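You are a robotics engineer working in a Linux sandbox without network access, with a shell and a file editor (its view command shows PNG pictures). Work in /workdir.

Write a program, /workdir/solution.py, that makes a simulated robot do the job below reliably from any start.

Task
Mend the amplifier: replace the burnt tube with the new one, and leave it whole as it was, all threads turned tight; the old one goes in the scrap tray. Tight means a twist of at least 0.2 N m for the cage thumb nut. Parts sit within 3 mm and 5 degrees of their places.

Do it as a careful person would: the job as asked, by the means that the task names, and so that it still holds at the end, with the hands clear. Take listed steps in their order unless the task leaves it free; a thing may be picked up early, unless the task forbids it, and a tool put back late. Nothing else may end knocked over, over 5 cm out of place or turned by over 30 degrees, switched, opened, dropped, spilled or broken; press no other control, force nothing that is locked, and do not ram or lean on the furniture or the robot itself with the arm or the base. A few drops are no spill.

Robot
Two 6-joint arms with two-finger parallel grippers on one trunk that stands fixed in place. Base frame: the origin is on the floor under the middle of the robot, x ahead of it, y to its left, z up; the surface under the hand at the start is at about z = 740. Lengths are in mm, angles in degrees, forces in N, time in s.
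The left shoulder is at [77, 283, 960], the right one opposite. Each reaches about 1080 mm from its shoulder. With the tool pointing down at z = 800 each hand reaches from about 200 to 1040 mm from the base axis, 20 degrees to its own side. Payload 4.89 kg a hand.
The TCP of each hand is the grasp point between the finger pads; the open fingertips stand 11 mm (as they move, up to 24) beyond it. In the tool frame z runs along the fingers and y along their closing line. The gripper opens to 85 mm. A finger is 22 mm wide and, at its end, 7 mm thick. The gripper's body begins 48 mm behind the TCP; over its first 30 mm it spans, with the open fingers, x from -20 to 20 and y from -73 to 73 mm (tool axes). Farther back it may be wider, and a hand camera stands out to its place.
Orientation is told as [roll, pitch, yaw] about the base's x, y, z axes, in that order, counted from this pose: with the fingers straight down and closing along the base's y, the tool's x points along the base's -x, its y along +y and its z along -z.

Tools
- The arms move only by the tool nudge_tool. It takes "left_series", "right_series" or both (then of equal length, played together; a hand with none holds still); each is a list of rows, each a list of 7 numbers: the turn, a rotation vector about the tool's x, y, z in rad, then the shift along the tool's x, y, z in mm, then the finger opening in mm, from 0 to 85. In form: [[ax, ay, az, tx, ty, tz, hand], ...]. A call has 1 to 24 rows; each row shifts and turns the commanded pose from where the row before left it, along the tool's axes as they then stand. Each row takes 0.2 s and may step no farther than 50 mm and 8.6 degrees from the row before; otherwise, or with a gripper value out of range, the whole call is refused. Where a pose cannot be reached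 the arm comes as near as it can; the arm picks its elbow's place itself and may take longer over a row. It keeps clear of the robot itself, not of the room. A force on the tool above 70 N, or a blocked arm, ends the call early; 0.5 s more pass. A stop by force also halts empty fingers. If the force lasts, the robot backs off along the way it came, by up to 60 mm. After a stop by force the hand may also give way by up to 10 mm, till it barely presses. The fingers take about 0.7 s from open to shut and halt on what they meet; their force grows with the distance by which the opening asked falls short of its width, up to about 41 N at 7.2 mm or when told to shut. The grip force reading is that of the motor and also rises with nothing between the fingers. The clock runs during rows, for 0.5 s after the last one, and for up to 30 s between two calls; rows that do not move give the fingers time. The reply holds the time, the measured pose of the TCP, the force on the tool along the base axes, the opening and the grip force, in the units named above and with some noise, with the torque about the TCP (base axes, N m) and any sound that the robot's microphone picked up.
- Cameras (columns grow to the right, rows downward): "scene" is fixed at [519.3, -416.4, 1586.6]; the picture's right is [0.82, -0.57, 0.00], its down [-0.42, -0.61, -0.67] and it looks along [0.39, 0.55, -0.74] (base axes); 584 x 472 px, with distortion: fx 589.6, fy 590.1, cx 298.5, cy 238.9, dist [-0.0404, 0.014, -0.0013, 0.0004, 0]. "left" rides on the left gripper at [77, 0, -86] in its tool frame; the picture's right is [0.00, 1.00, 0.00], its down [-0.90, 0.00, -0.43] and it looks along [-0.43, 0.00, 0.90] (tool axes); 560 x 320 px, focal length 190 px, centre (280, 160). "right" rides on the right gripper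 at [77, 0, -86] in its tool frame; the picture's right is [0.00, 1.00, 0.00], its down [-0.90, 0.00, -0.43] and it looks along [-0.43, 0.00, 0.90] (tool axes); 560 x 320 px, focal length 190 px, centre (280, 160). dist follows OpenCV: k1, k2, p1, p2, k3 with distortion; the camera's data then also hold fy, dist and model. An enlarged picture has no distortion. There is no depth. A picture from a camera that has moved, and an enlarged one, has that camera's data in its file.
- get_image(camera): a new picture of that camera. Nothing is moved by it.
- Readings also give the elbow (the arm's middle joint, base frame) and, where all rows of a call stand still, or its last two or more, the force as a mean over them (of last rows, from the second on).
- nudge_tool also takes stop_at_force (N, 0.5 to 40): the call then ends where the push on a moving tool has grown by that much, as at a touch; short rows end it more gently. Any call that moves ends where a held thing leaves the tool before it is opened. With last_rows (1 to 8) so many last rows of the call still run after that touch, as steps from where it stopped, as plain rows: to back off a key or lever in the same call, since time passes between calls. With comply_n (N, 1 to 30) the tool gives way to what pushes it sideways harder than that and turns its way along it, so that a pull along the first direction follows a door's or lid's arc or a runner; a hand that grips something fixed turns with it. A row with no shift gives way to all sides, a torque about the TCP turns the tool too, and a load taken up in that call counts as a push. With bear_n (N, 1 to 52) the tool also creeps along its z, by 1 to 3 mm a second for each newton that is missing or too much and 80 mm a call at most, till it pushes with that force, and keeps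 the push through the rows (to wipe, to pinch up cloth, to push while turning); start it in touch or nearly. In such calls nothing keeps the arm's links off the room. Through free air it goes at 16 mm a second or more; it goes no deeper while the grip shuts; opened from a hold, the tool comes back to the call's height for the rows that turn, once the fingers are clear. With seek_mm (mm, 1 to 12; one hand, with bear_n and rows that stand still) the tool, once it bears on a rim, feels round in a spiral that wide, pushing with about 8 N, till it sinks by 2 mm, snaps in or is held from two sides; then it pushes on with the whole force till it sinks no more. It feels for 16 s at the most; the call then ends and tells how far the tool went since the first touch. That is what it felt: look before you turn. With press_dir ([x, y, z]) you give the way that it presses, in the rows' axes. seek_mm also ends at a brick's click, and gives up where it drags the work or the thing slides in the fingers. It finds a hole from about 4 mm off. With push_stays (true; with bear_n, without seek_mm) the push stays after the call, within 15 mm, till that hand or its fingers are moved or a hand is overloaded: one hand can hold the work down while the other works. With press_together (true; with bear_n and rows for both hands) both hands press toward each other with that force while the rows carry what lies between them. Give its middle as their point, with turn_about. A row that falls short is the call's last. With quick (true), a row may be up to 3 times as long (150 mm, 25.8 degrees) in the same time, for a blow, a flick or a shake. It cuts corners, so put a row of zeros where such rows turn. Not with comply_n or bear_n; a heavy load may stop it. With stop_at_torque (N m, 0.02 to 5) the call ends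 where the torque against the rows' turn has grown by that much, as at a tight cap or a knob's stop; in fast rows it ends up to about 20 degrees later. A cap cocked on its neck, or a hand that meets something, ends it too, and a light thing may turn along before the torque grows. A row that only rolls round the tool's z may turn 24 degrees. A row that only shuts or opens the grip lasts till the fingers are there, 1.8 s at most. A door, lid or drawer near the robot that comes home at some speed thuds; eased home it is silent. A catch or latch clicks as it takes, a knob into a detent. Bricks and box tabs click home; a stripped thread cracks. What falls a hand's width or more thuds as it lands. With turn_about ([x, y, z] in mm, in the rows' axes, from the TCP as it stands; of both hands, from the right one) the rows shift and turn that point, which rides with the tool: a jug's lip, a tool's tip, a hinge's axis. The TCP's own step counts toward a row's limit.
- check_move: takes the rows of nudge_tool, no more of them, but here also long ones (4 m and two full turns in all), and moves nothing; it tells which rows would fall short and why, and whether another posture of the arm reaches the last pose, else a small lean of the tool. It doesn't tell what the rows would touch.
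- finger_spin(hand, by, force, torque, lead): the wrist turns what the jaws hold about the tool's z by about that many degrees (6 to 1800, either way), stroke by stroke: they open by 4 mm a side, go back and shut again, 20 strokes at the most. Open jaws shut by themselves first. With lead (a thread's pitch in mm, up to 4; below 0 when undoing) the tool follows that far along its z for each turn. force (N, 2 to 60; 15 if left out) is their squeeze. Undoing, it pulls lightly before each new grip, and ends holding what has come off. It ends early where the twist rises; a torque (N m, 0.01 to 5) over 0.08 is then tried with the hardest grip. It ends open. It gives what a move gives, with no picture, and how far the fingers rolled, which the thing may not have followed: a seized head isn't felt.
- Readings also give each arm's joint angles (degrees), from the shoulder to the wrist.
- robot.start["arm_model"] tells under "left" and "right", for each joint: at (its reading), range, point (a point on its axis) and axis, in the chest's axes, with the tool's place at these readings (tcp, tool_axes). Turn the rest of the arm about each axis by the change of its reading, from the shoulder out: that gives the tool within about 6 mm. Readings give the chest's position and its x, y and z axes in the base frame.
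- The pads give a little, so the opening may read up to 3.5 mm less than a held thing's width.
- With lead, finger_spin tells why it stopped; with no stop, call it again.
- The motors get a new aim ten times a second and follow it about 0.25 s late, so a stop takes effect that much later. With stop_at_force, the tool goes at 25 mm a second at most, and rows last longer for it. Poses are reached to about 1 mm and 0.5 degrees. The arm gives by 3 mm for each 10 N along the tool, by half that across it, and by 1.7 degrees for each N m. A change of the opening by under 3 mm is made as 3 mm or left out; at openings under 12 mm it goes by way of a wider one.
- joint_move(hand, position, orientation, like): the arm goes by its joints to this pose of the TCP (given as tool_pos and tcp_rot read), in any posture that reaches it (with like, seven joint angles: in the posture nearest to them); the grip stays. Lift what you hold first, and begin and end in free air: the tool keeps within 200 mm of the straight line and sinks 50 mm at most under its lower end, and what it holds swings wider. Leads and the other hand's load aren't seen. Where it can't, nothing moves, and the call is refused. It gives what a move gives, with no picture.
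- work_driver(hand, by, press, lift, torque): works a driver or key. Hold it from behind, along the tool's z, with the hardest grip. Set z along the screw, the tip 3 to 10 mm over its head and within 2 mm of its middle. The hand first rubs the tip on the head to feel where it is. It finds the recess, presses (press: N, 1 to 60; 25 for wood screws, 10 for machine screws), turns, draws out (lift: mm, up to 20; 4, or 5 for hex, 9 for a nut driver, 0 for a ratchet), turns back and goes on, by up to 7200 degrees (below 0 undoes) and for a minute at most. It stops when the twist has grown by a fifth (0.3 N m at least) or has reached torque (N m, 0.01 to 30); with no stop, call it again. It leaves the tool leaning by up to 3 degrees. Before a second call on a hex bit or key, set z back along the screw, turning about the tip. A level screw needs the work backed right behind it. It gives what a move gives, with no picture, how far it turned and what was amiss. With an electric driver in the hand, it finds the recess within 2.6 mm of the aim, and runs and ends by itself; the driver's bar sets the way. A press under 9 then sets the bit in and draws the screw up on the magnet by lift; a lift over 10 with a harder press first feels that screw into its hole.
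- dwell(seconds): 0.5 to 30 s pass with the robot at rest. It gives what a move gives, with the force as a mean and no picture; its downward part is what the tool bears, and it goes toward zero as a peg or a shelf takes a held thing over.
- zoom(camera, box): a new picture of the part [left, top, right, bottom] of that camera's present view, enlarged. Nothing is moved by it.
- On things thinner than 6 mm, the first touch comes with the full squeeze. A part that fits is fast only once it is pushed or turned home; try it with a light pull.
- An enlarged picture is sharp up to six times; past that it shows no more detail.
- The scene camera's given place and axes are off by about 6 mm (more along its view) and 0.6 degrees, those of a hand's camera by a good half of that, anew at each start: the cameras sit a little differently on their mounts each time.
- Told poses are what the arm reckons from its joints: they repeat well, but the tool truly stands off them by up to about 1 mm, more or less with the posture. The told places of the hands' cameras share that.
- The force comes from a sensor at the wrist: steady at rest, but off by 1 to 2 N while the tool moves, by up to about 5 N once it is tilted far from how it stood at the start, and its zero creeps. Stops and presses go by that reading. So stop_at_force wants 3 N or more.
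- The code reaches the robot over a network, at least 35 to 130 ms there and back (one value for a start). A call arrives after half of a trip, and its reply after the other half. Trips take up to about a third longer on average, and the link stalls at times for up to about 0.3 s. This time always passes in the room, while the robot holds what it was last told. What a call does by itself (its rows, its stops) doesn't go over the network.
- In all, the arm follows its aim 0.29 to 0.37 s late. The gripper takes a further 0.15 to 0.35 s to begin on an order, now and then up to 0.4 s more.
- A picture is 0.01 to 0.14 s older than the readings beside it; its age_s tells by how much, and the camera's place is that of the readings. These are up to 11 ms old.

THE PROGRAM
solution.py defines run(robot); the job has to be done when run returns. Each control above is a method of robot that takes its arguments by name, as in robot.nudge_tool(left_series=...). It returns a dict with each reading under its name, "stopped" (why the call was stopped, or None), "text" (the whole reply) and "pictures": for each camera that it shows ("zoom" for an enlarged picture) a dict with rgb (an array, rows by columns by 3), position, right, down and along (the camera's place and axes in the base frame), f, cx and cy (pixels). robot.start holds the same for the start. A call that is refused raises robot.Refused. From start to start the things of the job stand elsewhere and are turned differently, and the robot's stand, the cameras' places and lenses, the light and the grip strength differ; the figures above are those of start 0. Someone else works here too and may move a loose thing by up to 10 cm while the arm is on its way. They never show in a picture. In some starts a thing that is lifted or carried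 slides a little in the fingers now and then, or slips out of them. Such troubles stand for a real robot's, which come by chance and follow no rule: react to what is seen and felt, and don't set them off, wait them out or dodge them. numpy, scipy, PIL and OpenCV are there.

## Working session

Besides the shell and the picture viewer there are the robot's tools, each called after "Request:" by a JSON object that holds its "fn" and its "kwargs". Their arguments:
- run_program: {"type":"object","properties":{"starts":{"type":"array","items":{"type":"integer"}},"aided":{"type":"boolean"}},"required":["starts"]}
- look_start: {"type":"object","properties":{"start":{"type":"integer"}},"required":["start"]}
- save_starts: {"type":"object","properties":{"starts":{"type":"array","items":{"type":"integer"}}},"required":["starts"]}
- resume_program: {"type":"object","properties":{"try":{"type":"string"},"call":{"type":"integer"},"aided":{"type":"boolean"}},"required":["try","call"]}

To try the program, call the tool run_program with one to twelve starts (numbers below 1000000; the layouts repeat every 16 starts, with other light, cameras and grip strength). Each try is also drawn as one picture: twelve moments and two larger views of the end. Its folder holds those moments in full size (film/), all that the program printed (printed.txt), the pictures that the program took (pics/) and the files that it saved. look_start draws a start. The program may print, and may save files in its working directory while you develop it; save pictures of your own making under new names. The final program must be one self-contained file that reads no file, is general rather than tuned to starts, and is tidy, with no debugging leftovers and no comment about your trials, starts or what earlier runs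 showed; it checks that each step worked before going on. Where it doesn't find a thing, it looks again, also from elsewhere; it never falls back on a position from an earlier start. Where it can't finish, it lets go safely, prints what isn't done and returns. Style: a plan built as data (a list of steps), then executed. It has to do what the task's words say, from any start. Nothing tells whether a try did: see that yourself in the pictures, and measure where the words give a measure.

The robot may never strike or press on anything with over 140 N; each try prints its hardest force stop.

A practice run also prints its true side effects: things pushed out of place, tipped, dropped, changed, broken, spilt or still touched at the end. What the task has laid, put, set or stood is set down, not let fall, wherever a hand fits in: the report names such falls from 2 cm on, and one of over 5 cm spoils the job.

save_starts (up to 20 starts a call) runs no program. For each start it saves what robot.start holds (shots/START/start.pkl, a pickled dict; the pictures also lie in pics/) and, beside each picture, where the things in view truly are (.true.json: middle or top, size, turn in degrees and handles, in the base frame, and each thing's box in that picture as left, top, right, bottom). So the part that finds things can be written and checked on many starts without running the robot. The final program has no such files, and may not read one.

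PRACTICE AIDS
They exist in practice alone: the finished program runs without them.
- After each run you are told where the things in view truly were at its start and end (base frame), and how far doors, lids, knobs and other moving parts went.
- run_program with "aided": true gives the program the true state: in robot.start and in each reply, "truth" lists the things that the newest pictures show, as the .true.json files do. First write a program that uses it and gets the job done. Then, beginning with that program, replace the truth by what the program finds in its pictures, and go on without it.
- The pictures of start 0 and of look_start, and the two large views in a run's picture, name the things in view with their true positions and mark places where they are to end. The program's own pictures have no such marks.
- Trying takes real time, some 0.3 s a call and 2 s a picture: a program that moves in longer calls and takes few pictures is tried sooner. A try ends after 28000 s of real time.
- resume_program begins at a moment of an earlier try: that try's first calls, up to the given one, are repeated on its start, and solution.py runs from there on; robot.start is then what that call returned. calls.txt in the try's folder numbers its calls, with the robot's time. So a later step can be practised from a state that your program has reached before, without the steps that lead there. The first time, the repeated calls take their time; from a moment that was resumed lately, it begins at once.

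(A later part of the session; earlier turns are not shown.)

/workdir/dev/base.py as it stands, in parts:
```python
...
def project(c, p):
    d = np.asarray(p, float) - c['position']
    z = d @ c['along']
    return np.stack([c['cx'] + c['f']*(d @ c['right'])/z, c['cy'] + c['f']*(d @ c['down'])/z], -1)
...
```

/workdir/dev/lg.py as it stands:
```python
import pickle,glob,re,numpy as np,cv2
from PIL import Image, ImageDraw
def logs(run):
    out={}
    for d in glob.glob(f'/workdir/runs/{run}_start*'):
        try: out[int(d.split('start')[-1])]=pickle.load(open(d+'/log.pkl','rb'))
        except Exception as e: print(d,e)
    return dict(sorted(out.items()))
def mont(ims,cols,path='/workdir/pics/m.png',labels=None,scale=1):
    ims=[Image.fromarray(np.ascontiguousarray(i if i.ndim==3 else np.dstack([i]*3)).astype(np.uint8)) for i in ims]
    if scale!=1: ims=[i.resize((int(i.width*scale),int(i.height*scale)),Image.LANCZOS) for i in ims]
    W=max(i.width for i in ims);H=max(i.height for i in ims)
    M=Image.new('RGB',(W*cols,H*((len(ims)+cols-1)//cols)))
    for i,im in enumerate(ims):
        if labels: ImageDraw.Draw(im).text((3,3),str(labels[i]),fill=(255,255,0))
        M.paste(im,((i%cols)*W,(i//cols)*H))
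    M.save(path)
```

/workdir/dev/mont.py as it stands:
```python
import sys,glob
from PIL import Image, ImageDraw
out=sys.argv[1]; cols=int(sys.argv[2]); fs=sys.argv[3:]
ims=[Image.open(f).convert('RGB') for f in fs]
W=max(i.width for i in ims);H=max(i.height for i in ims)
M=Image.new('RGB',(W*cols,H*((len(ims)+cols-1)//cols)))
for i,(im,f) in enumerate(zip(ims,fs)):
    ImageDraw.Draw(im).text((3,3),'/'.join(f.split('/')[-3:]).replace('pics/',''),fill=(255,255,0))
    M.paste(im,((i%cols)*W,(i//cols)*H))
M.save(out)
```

View /workdir/pics/m.png

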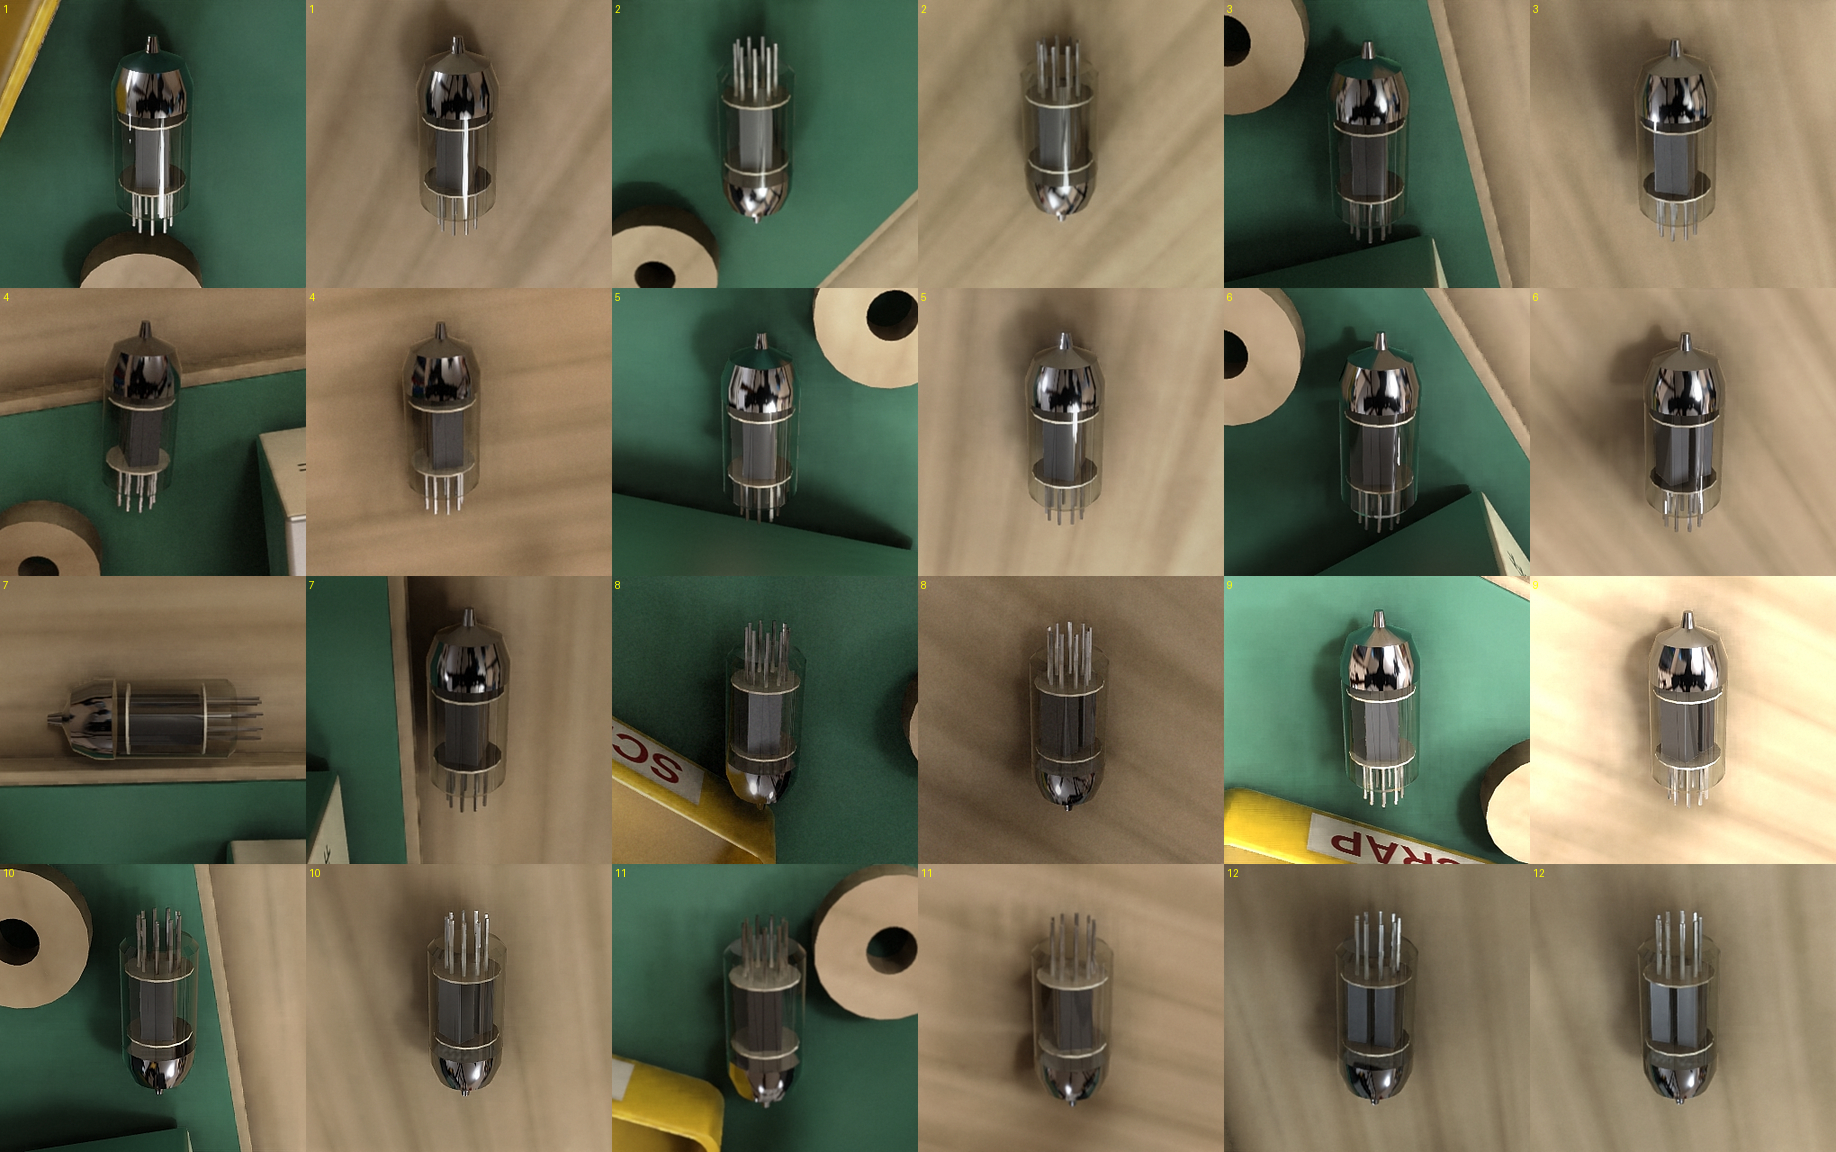

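View /workdir/pics/m2.png

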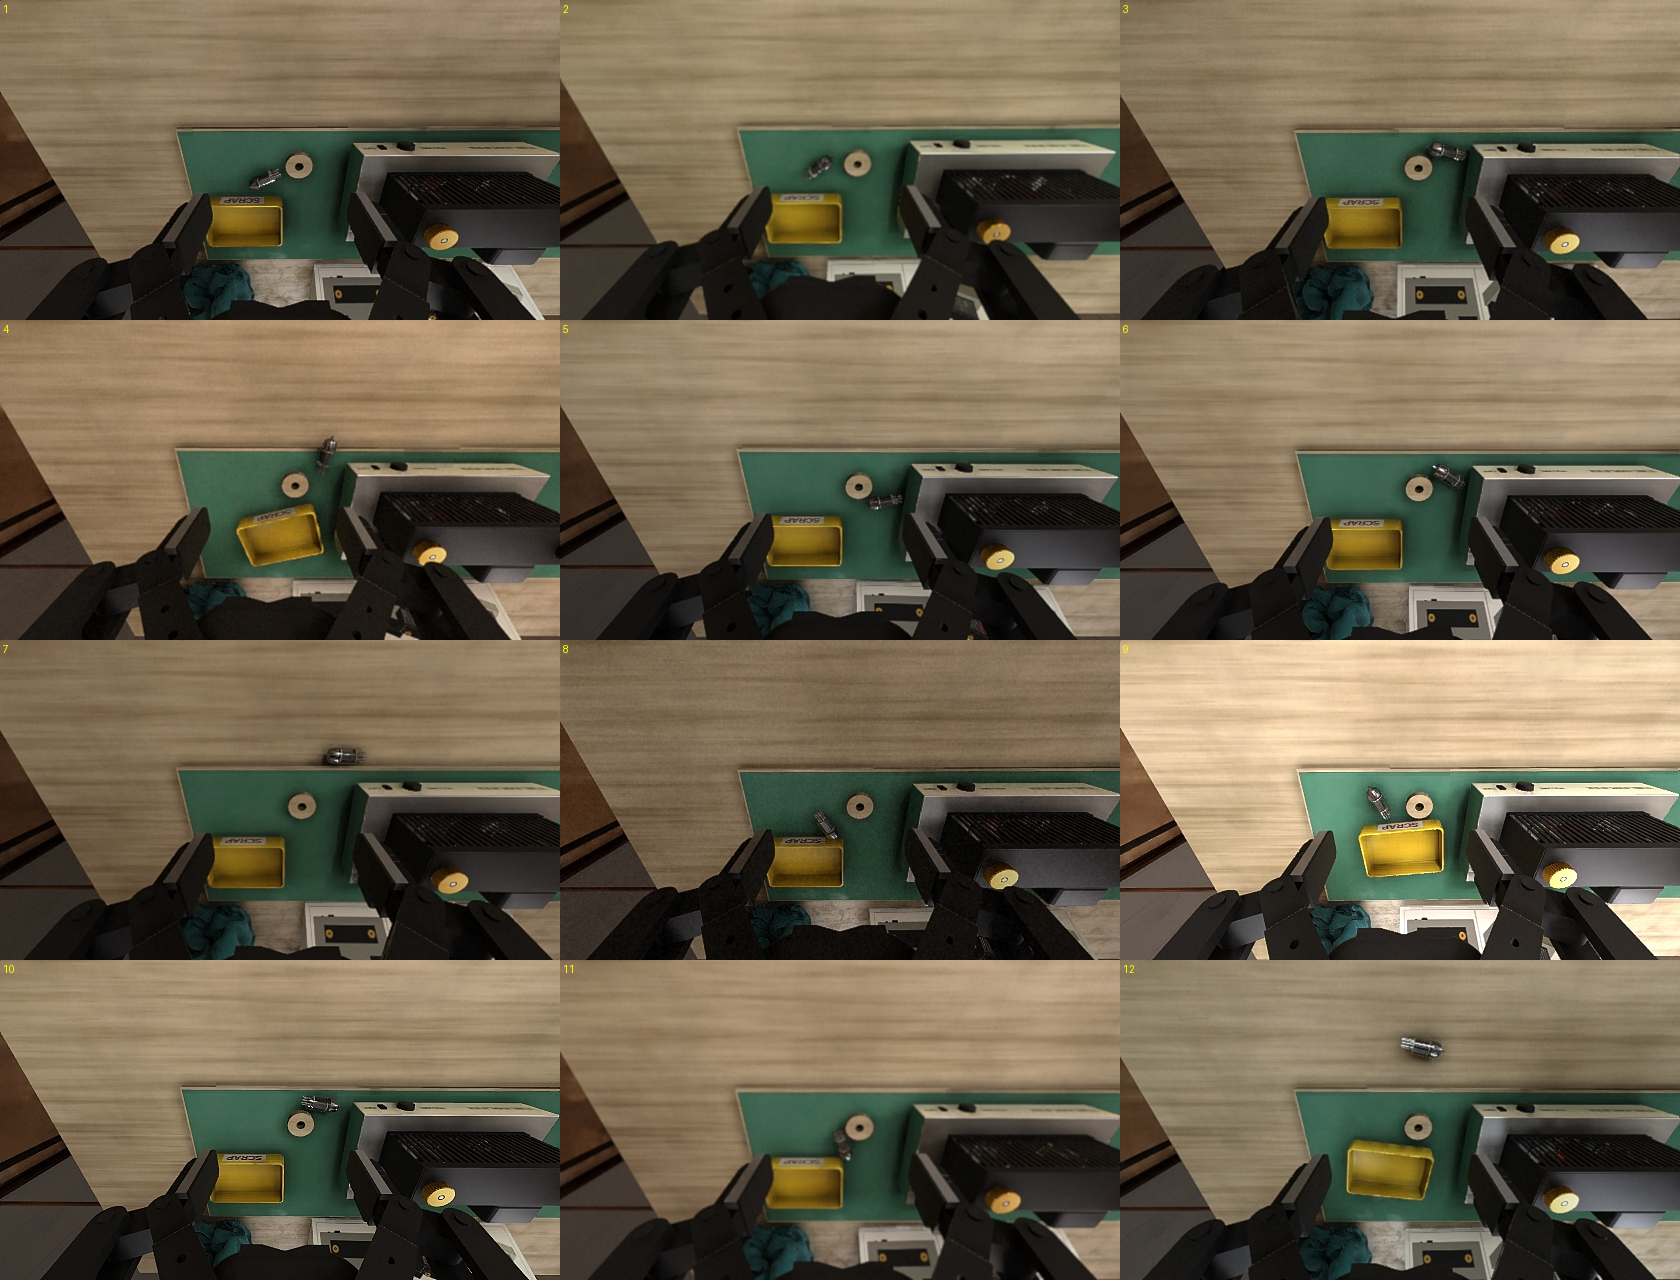

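```bash
cd /workdir; cat > dev/t.py <<'EOF'
import sys; sys.path.insert(0,'/workdir/dev')
from lg import *
from base import *
L=logs('008')
def plan(c,cx,cy,z,hx,hy,res=1.0):
    xs=np.arange(hx,-hx,-res)+cx; ys=np.arange(hy,-hy,-res)+cy
    X,Y=np.meshgrid(xs,ys,indexing='ij'); P=np.stack([X,Y,np.full_like(X,z)],-1)
    u=project(c,P).astype(np.float32)
    return cv2.remap(c['rgb'],u[...,0]-.5,u[...,1]-.5,cv2.INTER_LINEAR)
ims=[]
for s,l in L.items():
    e=[e for e in l if e['tag']=='over'][0]; c=e['pic']
    T={t['name']:t for t in e['truth']}; ay=T['black tube cage']['centre'][1] if 'black tube cage' in T else 0
    def col(p,r=2):
        u=project(c,np.array(p,float)).astype(int); return np.median(c['rgb'][u[1]-r:u[1]+r+1,u[0]-r:u[0]+r+1].reshape(-1,3),0)
    def ch(v): l=np.log(v+4); return (np.array([l[0]-l[2],l[1]-(l[0]+l[2])/2])).round(2)
    w=col([680,ay-300,740],15); m=col([830,ay-340,751],4); t=col(T['new tube']['centre'],3); y=col(T['amp scrap']['top'],4)
    print(s,'wood',w,ch(w),'mat',m,ch(m)-ch(w),'tube',t,(ch(t)-ch(w)).round(2),'tray',y,(ch(y)-ch(w)).round(2),T['new tube']['centre'],T['new tube']['tilt'])
    ims.append(plan(c,850,ay-230,757,170,200))
mont(ims,4,labels=list(L))
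print(L[1][0]['pic'].keys(), pickle.load(open('shots/0/start.pkl','rb'))['arm_model']['left']['range'])
EOF
python3 dev/t.py; ls runs/00[4579]*/pics/*zoom.png runs/010*/pics/*zoom.png | wc -l; python3 dev/mont.py pics/m2.png 5 $(ls runs/004*/pics/*zoom.png runs/005*/pics/*zoom.png runs/009*/pics/*zoom.png runs/010*/pics/*zoom.png | head -40)
```

```text
1 wood [147. 127.  99.] [0.38 0.05] mat [58. 91. 73.] [-0.6   0.27] tube [71. 70. 70.] [-0.37 -0.06] tray [139. 110.  32.] [1.   0.41] [877.0, -113.0, 762.0] 90
2 wood [161. 142. 109.] [0.38 0.07] mat [ 64. 101.  79.] [-0.58  0.26] tube [53. 61. 52.] [-0.36  0.07] tray [144. 115.  23.] [1.32 0.56] [861.0, -121.0, 762.0] 90
3 wood [152. 133. 103.] [0.38 0.06] mat [62. 97. 78.] [-0.6   0.26] tube [49. 47. 44.] [-0.28 -0.05] tray [144. 115.  32.] [1.03 0.43] [829.0, 29.0, 762.0] 90
4 wood [168. 137. 104.] [0.47 0.03] mat [ 71. 104.  80.] [-0.58  0.28] tube [49. 58. 45.] [-0.39  0.17] tray [163. 123.  27.] [1.21 0.54] [808.0, -19.0, 762.0] 91
5 wood [164. 142. 113.] [0.36 0.04] mat [ 64. 100.  82.] [-0.59  0.27] tube [38. 37. 35.] [-0.29 -0.03] tray [144. 115.  32.] [1.05 0.45] [881.0, -18.0, 762.0] 90
6 wood [168. 146. 117.] [0.35 0.04] mat [ 66. 105.  86.] [-0.6   0.28] tube [54. 53. 46.] [-0.2   0.02] tray [158. 126.  36.] [1.05 0.44] [835.0, -18.0, 762.0] 90
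7 wood [138. 117.  88.] [0.43 0.06] mat [53. 83. 64.] [-0.61  0.27] tube [55. 50. 44.] [-0.22 -0.05] tray [130.  99.  23.] [1.17 0.48] [783.0, -3.0, 751.0] 90
8 wood [131. 110.  85.] [0.42 0.04] mat [54. 83. 66.] [-0.61  0.27] tube [75. 75. 73.] [-0.39 -0.03] tray [138. 107.  39.] [0.77 0.31] [887.0, -112.0, 762.0] 90
9 wood [241. 210. 170.] [0.34 0.04] mat [108. 162. 134.] [-0.55  0.25] tube [97. 95. 93.] [-0.3  -0.04] tray [245. 196.  51.] [1.17 0.5 ] [849.0, -121.0, 762.0] 90
10 wood [169. 146. 115.] [0.37 0.04] mat [ 66. 104.  83.] [-0.59  0.28] tube [62. 61. 59.] [-0.32 -0.03] tray [151. 119.  29.] [1.18 0.5 ] [820.0, -34.0, 762.0] 90
11 wood [166. 143. 111.] [0.39 0.05] mat [ 66. 101.  81.] [-0.58  0.26] tube [50. 45. 41.] [-0.21 -0.06] tray [147. 113.  28.] [1.16 0.47] [883.0, -85.0, 762.0] 90
12 wood [156. 140. 114.] [0.3  0.05] mat [ 66. 105.  87.] [-0.56  0.26] tube [68. 71. 72.] [-0.35 -0.04] tray [150. 125.  33.] [1.13 0.49] [744.0, -60.0, 751.0] 90
dict_keys(['position', 'right', 'down', 'along', 'f', 'cx', 'cy', 'age_s', 'rgb']) [[-170.0, 170.0], [-95.0, 112.0], [0.0, 0.0], [2.0, 164.0], [-66.0, 273.0], [-170.0, 170.0], [-175.0, 175.0]]
41
```

View /workdir/pics/m2.png

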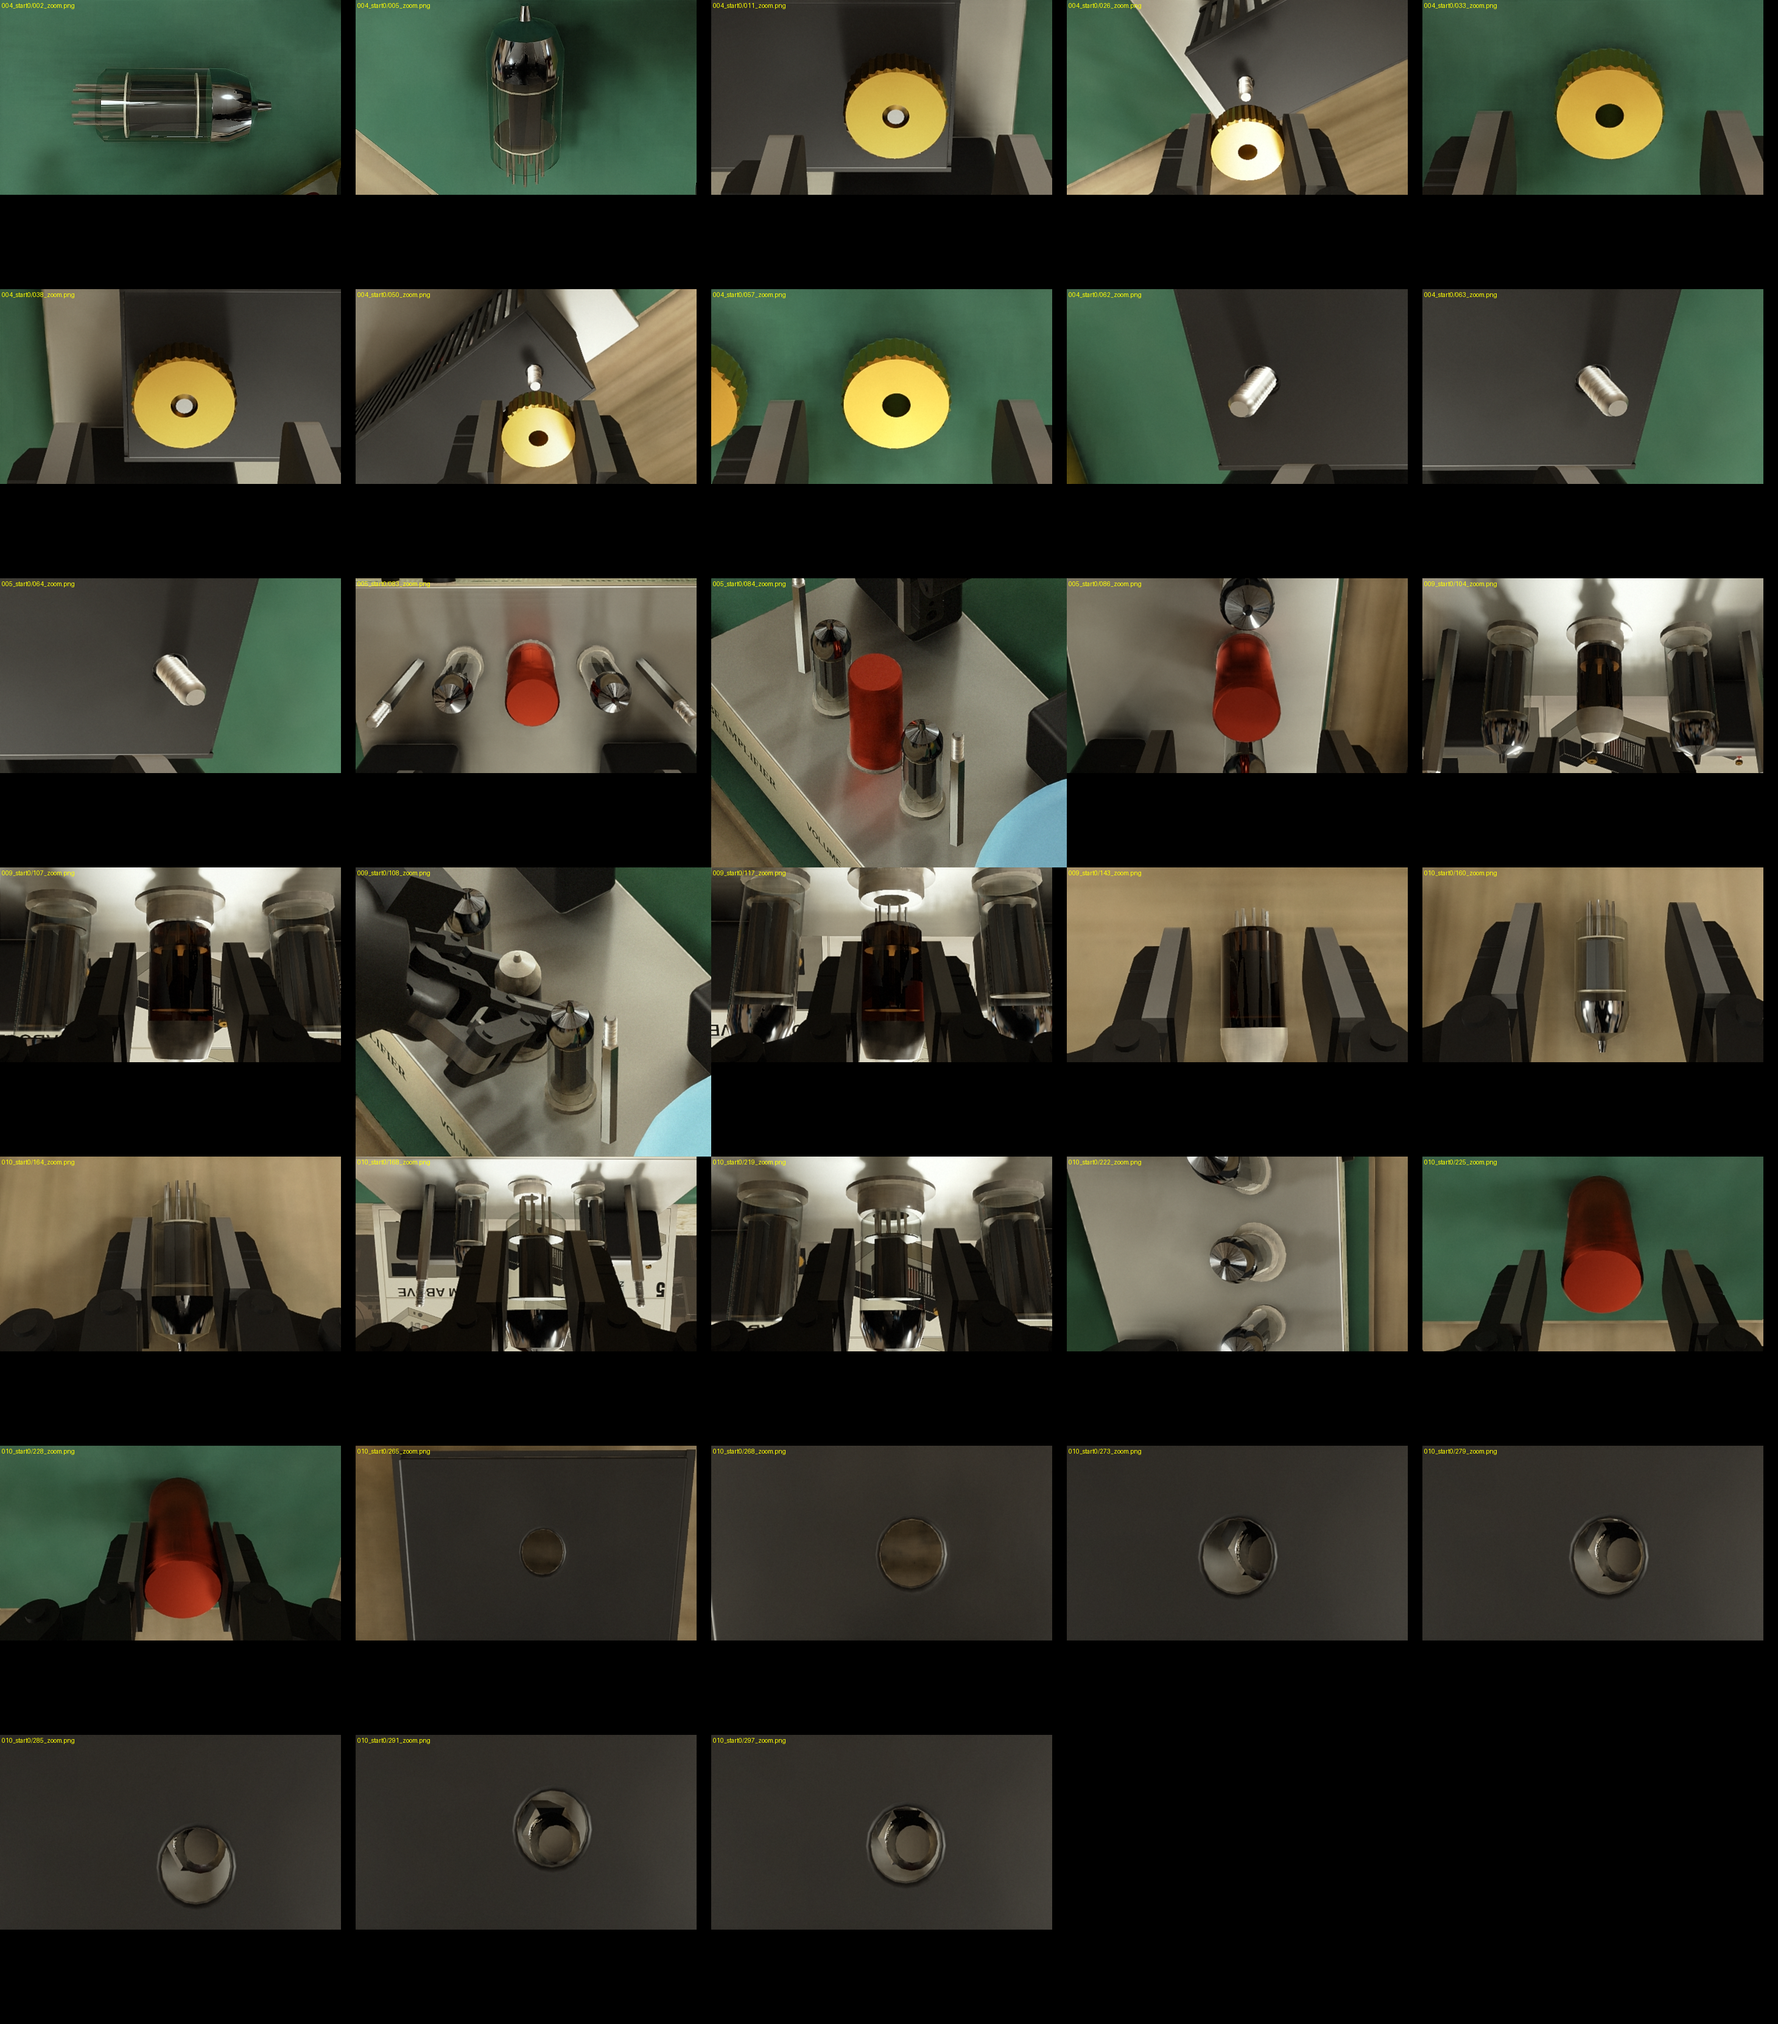

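```bash
mkdir -p /workdir/src; cd /workdir/src; cat > a_head.py <<'EOF'
"""Mend the tube amplifier.

The left hand undoes the two thumb nuts, lifts off cage and screening can, pulls the burnt
tube, plugs in the new one and puts everything back. The right hand brings the burnt tube to
the scrap tray and the new one to a clear spot on the table, where the hands pass tubes on.

Lengths are in mm, angles in degrees, forces in N, places in the robot's base frame.
"""
import itertools
from dataclasses import dataclass, replace

import cv2
import numpy as np
from scipy import ndimage, optimize
from scipy.spatial.transform import Rotation

UP = np.array([0.0, 0.0, 1.0])
FINGERS_DOWN = np.diag([-1.0, 1.0, -1.0])
TABLE_HEIGHT = 740.0


class Trouble(Exception):
    """A step did not work out."""


# ---------------------------------------------------------------------------- geometry

def turned(roll=0.0, pitch=0.0, yaw=0.0):
    return Rotation.from_euler("xyz", [roll, pitch, yaw], degrees=True).as_matrix()


def attitude(yaw, lean=0.0, roll=0.0):
    """Tool axes. A positive lean points the fingers toward yaw and lowers the camera."""
    return turned(yaw=yaw) @ turned(roll=roll) @ turned(pitch=-lean) @ FINGERS_DOWN


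def angles_of(axes):
    return Rotation.from_matrix(axes @ FINGERS_DOWN).as_euler("xyz", degrees=True)


def toward(heading):
    return np.array([np.cos(np.radians(heading)), np.sin(np.radians(heading)), 0.0])


def wrapped(angle, period=360.0):
    return (angle + period / 2) % period - period / 2


def apart(a, b):
    """Horizontal distance."""
    return float(np.hypot(a[0] - b[0], a[1] - b[1]))


def between(start, end, count):
    """Poses from start (left out) to end. The yaw never passes behind, where the wrist ends."""
    first, last = angles_of(start[1]), angles_of(end[1])
    return [(start[0] + share * (end[0] - start[0]),
             turned(*(first + share * (last - first))) @ FINGERS_DOWN)
            for share in np.arange(1, count + 1) / count]


def steps_between(start, end, step):
    swing = np.linalg.norm(angles_of(end[1]) - angles_of(start[1]))
    return int(max(1, np.ceil(np.linalg.norm(end[0] - start[0]) / step), np.ceil(swing / 7.5)))


@dataclass
class Block:
    """An upright box with rounded corners that reaches down to the table."""
    top: np.ndarray
    heading: float
    half: tuple
    rounding: float = 0.0

    def beside(self, points):
        """Horizontal distance of points from the outline, negative inside."""
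        local = np.abs((points - self.top) @ turned(yaw=self.heading)[:, :2]) - self.half
        ahead, left = local[..., 0], local[..., 1]
        outside = np.hypot(np.maximum(ahead, 0), np.maximum(left, 0))
        return outside + np.minimum(np.maximum(ahead, left), 0) - self.rounding

    def distance(self, points):
        side, above = self.beside(points), points[..., 2] - self.top[2]
        outside = np.hypot(np.maximum(side, 0), np.maximum(above, 0))
        return outside + np.minimum(np.maximum(side, above), 0)


def box_points(low, high, spacing):
    """Points over the faces of a box."""
    ticks = [np.linspace(a, b, int(np.ceil(abs(b - a) / spacing)) + 1) for a, b in zip(low, high)]
    points = np.stack(np.meshgrid(*ticks), -1).reshape(-1, 3)
    return points[(np.isclose(points, low) | np.isclose(points, high)).any(1)]


def fingertip_reach(opening):
    return float(np.interp(opening, [26, 48, 85], [23.8, 20.5, 11.0]))


def hand_points(opening):
    """The outside of fingers, gripper body and camera, in tool axes."""
    tip, gap = fingertip_reach(opening), opening / 2
    finger = np.vstack([
        box_points((-11, gap, tip - 8), (11, gap + 7.5, tip), 7.5),
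        box_points((-11, gap, tip - 38), (11, gap + 13, tip - 12), 11),
        box_points((-14, gap, -32), (14, min(gap + 26, 73), tip - 42), 15),
        box_points((-18, gap, -48), (18, min(gap + 42, 73), -34), 18)])
    return np.vstack([
        finger, finger * [1, -1, 1],
        box_points((-20, -73, -78), (20, 73, -48), 20),
        box_points((-42, -66, -200), (42, 66, -80), 30),
        box_points((42, -20, -112), (97, 20, -70), 20)])

EOF
cat > b_vision.py <<'EOF'

# ---------------------------------------------------------------------------- pictures

class View:
    """A hand camera's picture; mount is the camera's shift and turn off its told place."""

    def __init__(self, picture, tool_axes, mount):
        self.picture, self.tool_axes = picture, tool_axes
        told = np.column_stack([picture["right"], picture["down"], picture["along"]])
        self.position = np.asarray(picture["position"]) + tool_axes @ mount[:3]
        self.axes = Rotation.from_rotvec(tool_axes @ np.radians(mount[3:])).as_matrix() @ told

    def project(self, points):
        local = (points - self.position) @ self.axes
        flat = local[..., :2] / np.maximum(local[..., 2:], 1.0)
        return flat * self.picture["f"] + [self.picture["cx"], self.picture["cy"]]

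    def colours(self, points):
        """The colours seen at a two-dimensional array of points; black outside the picture."""
        pixels = (self.project(points) - 0.5).astype(np.float32)
        return cv2.remap(np.asarray(self.picture["rgb"], np.float32), pixels, None, cv2.INTER_LINEAR)

    def plan(self, middle, half, grain):
        """A square of level points about middle, and the colours seen there."""
        ticks = np.arange(-round(half / grain), round(half / grain) + 1) * grain
        x, y = np.meshgrid(ticks, ticks, indexing="ij")
        points = middle + np.dstack([x, y, 0 * x])
        return points, self.colours(points)


def ramp(value, low, high):
    return np.clip((value - low) / (high - low), 0, 1)


def shade(name, colours, grain):
    """How much each point of a plan has the named look, from 0 to 1."""
    seen = colours.min(-1) > 0
    if name == "line":
        light = np.log(ndimage.gaussian_filter(colours[..., 0], 0.15 / grain) + 12)
        width = 2 * int(0.8 / grain) + 1
        return ramp(light - ndimage.grey_opening(light, width), 0.04, 0.35) * seen
    red, green, blue = np.log(cv2.GaussianBlur(colours, (0, 0), 0.8) + 6).transpose(2, 0, 1)
    warmth, greenness = red - blue, green - (red + blue) / 2
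    if name == "yellow":
        return ramp(warmth, 0.6, 0.9) * ramp(greenness, 0.05, 0.2)
    if name == "red":
        return ramp(red - green, 0.5, 0.9)
    if name == "brass":
        return ramp(colours[..., 0] - colours[..., 2], 40, 100) * ramp(red - green, 0.7, 0.5)
    if name == "green":
        return ramp(green - red, 0.1, 0.3)
    if name == "wood":
        return ramp(warmth, 0.1, 0.22) * ramp(warmth, 0.8, 0.6) * ramp(greenness, 0.22, 0.14)
    usual = np.percentile(green[seen], 70) if seen.any() else 0.0
    if name == "black":
        return ramp(usual - green, 0.5, 1.1) * (colours.max(-1) > 0)
    grey = ramp(np.abs(warmth - 0.04), 0.3, 0.15) * ramp(np.abs(greenness), 0.19, 0.1)
    return grey * seen * (colours.max(-1) < 250)


def fit_disc(view, guess, radius, hole, tint, reach):
    """The middle of a level disc within reach of guess and its radius as seen, or None.

    tint weighs red, green and blue so that the disc is brighter than what lies around it.
    """
    grain = 0.4
    points, colours = view.plan(guess, reach + radius + 4, grain)
    ticks = np.arange(-round((radius + 4) / grain), round((radius + 4) / grain) + 1) * grain
    out = np.hypot(*np.meshgrid(ticks, ticks))
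    template = ((out > hole) & (out < radius)).astype(np.float32)
    likeness = cv2.matchTemplate(colours @ np.float32(tint), template, cv2.TM_CCOEFF_NORMED)
    row, column = np.unravel_index(likeness.argmax(), likeness.shape)
    if likeness.max() < 0.45:
        return None
    middle = points[row + len(ticks) // 2, column + len(ticks) // 2]
    spokes = np.array([toward(angle) for angle in range(0, 360, 5)])
    for band in (2.5, 1.2):
        radii = radius + np.arange(-band, band, 0.05)
        profiles = view.colours(middle + spokes[:, None] * radii[:, None]) @ np.float32(tint)
        edges = radii[ndimage.gaussian_filter1d(profiles, 5, order=1, mode="nearest").argmin(1)]
        fit = optimize.least_squares(lambda c: spokes[:, :2] @ c[:2] + c[2] - edges,
                                     [0, 0, radius], loss="cauchy", f_scale=0.2)
        middle, radius = middle + [*fit.x[:2], 0], fit.x[2]
    return (middle, radius) if np.mean(np.abs(fit.fun) < 0.5) > 0.55 else None


def fit_pattern(view, guess, pattern, reach, grain):
    """Middle, heading and score of the best match of a pattern within reach of guess.

    A pattern lists strips (shade, weight, from, to, inner, outer): from and to lie along the
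    thing, inner and outer to both sides of its axis.
    """
    size = max(np.hypot(max(-start, end), outer) for _, _, start, end, _, outer in pattern)
    points, colours = view.plan(guess, reach + size + 2 * grain, grain)
    shades = {name: shade(name, colours, grain).astype(np.float32) for name, *_ in pattern}
    ticks = np.arange(-round(size / grain), round(size / grain) + 1) * grain
    x, y = np.meshgrid(ticks, ticks, indexing="ij")

    def best_at(heading):
        cos, sin, _ = toward(heading)
        along, across = cos * x + sin * y, np.abs(cos * y - sin * x)
        kernels = dict.fromkeys(shades, 0.0)
        for name, weight, start, end, inner, outer in pattern:
            depth = np.minimum(np.minimum(along - start, end - along), outer - across)
            strip = ramp(np.minimum(depth, across - inner) if inner else depth, -grain / 2, grain / 2)
            kernels[name] = kernels[name] + weight * strip / strip.sum()
        scores = sum(cv2.matchTemplate(shades[name], np.float32(kernel), cv2.TM_CCORR)
                     for name, kernel in kernels.items())
        row, column = np.unravel_index(scores.argmax(), scores.shape)
        return points[row + len(ticks) // 2, column + len(ticks) // 2], heading, float(scores.max())

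    best = max((best_at(heading) for heading in range(-180, 180, 6)), key=lambda fit: fit[2])
    for step in (2.0, 0.5):
        best = max((best_at(best[1] + k * step) for k in range(-2, 3)), key=lambda fit: fit[2])
    return best

EOF
cd /workdir; cat > dev/t.py <<'EOF'
import sys,time; sys.path.insert(0,'/workdir/dev')
from lg import *
exec(open('/workdir/src/a_head.py').read()+open('/workdir/src/b_vision.py').read())
L=logs('008'); ims=[]
for s,l in L.items():
    z=[e for e in l if e['tag']=='nearzoom']
    for e in z[:1]+z[1:2]*(s in(2,8,9,12)):
        v=View(e['pic'],np.eye(3),np.zeros(6)); t=[t for t in e['truth'] if t['name']=='new tube'][0]
        P,C=v.plan(np.array(t['centre'])+[0,0,4],36,0.25)
        g=shade('grey',C,.25); li=shade('line',C,.25)
        ims+= [C, np.dstack([li*255,g*160,g*160])]
mont(ims,8,scale=0.8)
EOF
python3 dev/t.py
```

```text
(no output)
```

View /workdir/pics/m.png

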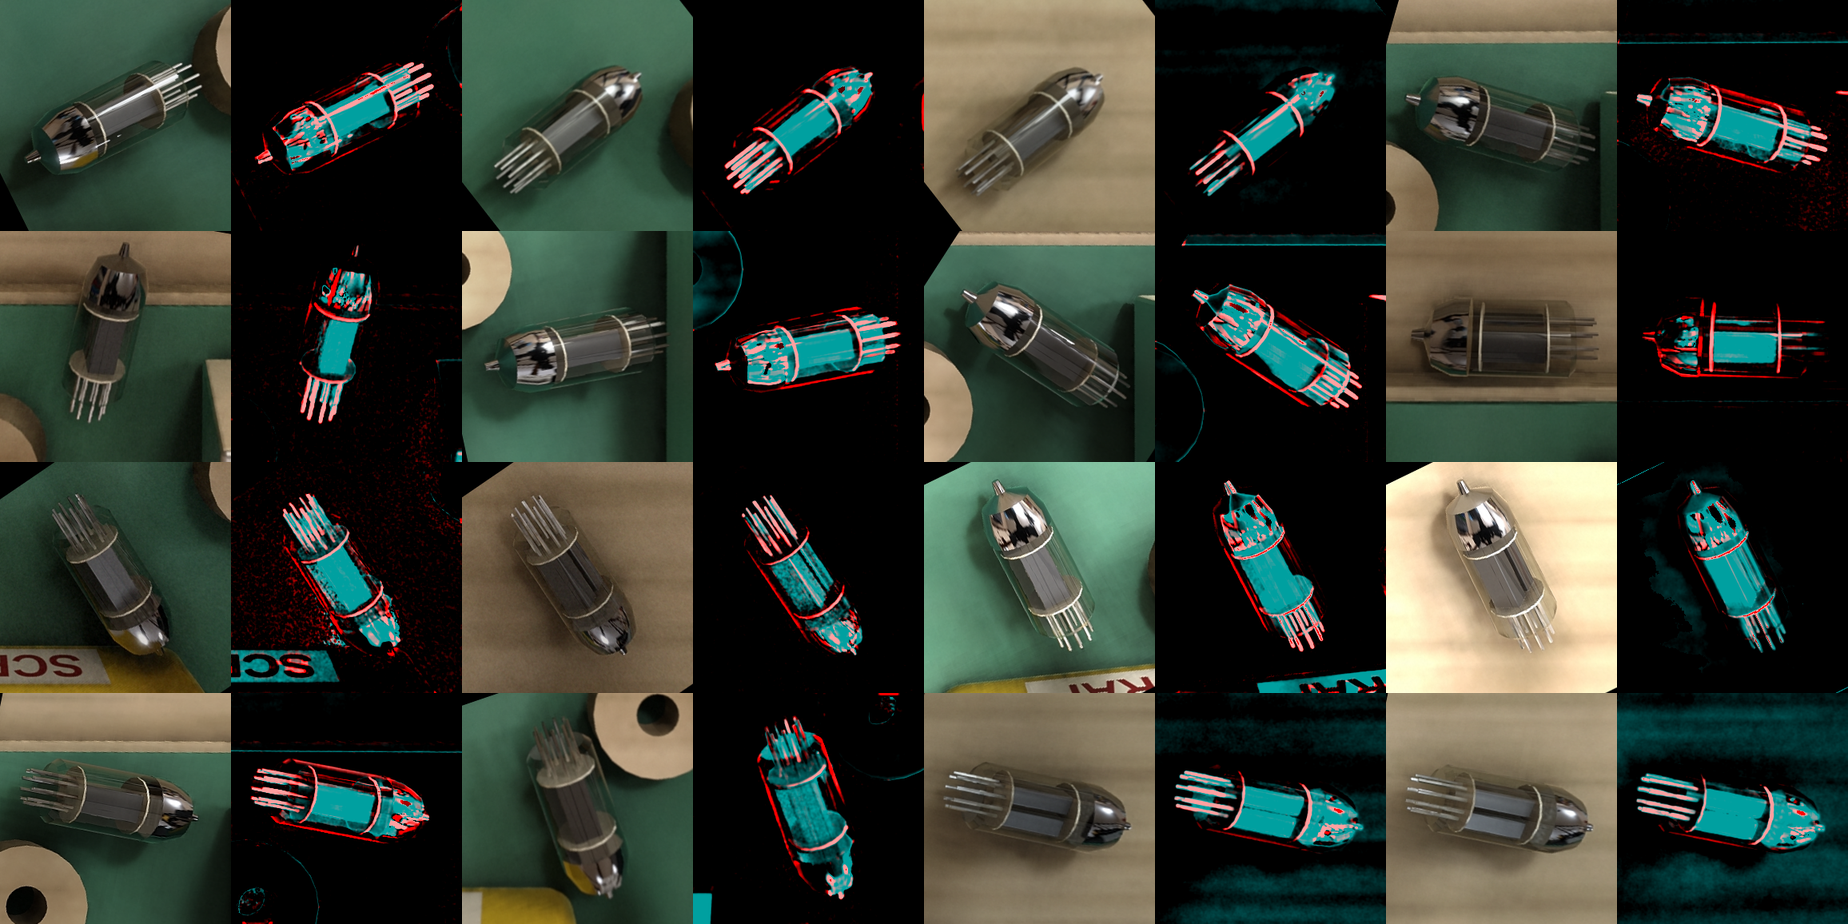

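```bash
cd /workdir; cat runs/010_start0/pics/160_zoom.json; echo; cat runs/010_start0/printed.txt | head -8 | cut -c1-250; cat > dev/t.py <<'EOF'
import sys,time,json; sys.path.insert(0,'/workdir/dev')
from lg import *
exec(open('/workdir/src/a_head.py').read()+open('/workdir/src/b_vision.py').read())
def load(p):
    j=json.load(open(p+'.json')); j={k:(np.array(v) if isinstance(v,list) else v) for k,v in j.items()}
    j['rgb']=np.array(Image.open(p+'.png').convert('RGB'))
    if 'f' not in j: print(j.keys())
    return View(j,np.eye(3),np.zeros(6))
ims=[]
for p,c in (('runs/010_start0/pics/160_zoom',[640,0,751]),('runs/009_start0/pics/143_zoom',[688,141,751]),('runs/004_start0/pics/002_zoom',[857,-137,762])):
    v=load(p); print(v.position)
    P,C=v.plan(np.array(c,float),40,0.125); C=np.clip(C*1.3,0,255).astype(np.uint8).copy()
    for k in range(0,641,40):
        for j in range(0,641,40): cv2.circle(C,(k,j),1 if (k,j)!=(320,320) else 4,(0,255,255),-1)
    ims.append(C)
mont(ims,3)
EOF
python3 dev/t.py
```

```text
{"position": [641.2, 16.3, 939.4], "right": [-1.0, 0.0033, 0.0], "down": [0.0031, 0.9413, -0.3377], "along": [-0.0011, -0.3377, -0.9413], "f": 759.4, "cx": 278.8, "cy": -38.8, "age_s": 0.116}
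561.3 right [858.8, -138.6, 779.1] [-0.1, 0.1, 48.9] F [0.2, -0.8, 1.1] T [0.17, -0.01, -0.02] w 20.8 g 41.1  []
567.0 right [640.9, -0.2, 768.1] [-0.1, 0.2, 89.7] F [-0.1, -1.2, 1.4] T [0.18, -0.02, 0.0] w 20.8 g 40.3 stopped in row 1 (right hand): the force on the tool changed by as muc []
568.4 right [640.8, -0.2, 768.1] [-0.1, 0.2, 89.7] F [-0.3, -1.5, 0.4] T [0.22, -0.04, -0.01] w 30.4 g 0.1  []
[('new tube', [641.0, 0.0, 750.0], 0.0, 90, [22.0, 22.0, 53.0])]
578.8 left [641.1, 9.5, 764.6] [-0.2, 45.2, 89.6] F [-1.3, 1.8, 2.1] T [0.04, -0.18, 0.23] w 35.2 g 0.1  []
580.1 left [640.9, 9.6, 764.9] [-0.1, 45.2, 89.7] F [-1.9, 2.0, 3.2] T [-0.02, -0.13, 0.21] w 20.8 g 40.8  []
[('new tube', [870.0, 140.0, 853.0], -165.0, 0, [22.0, 22.0, 53.0])]
[4, 0]
[641.2  16.3 939.4]
[701.5 138.6 909.9]
[798.6 -88.  885.3]
```

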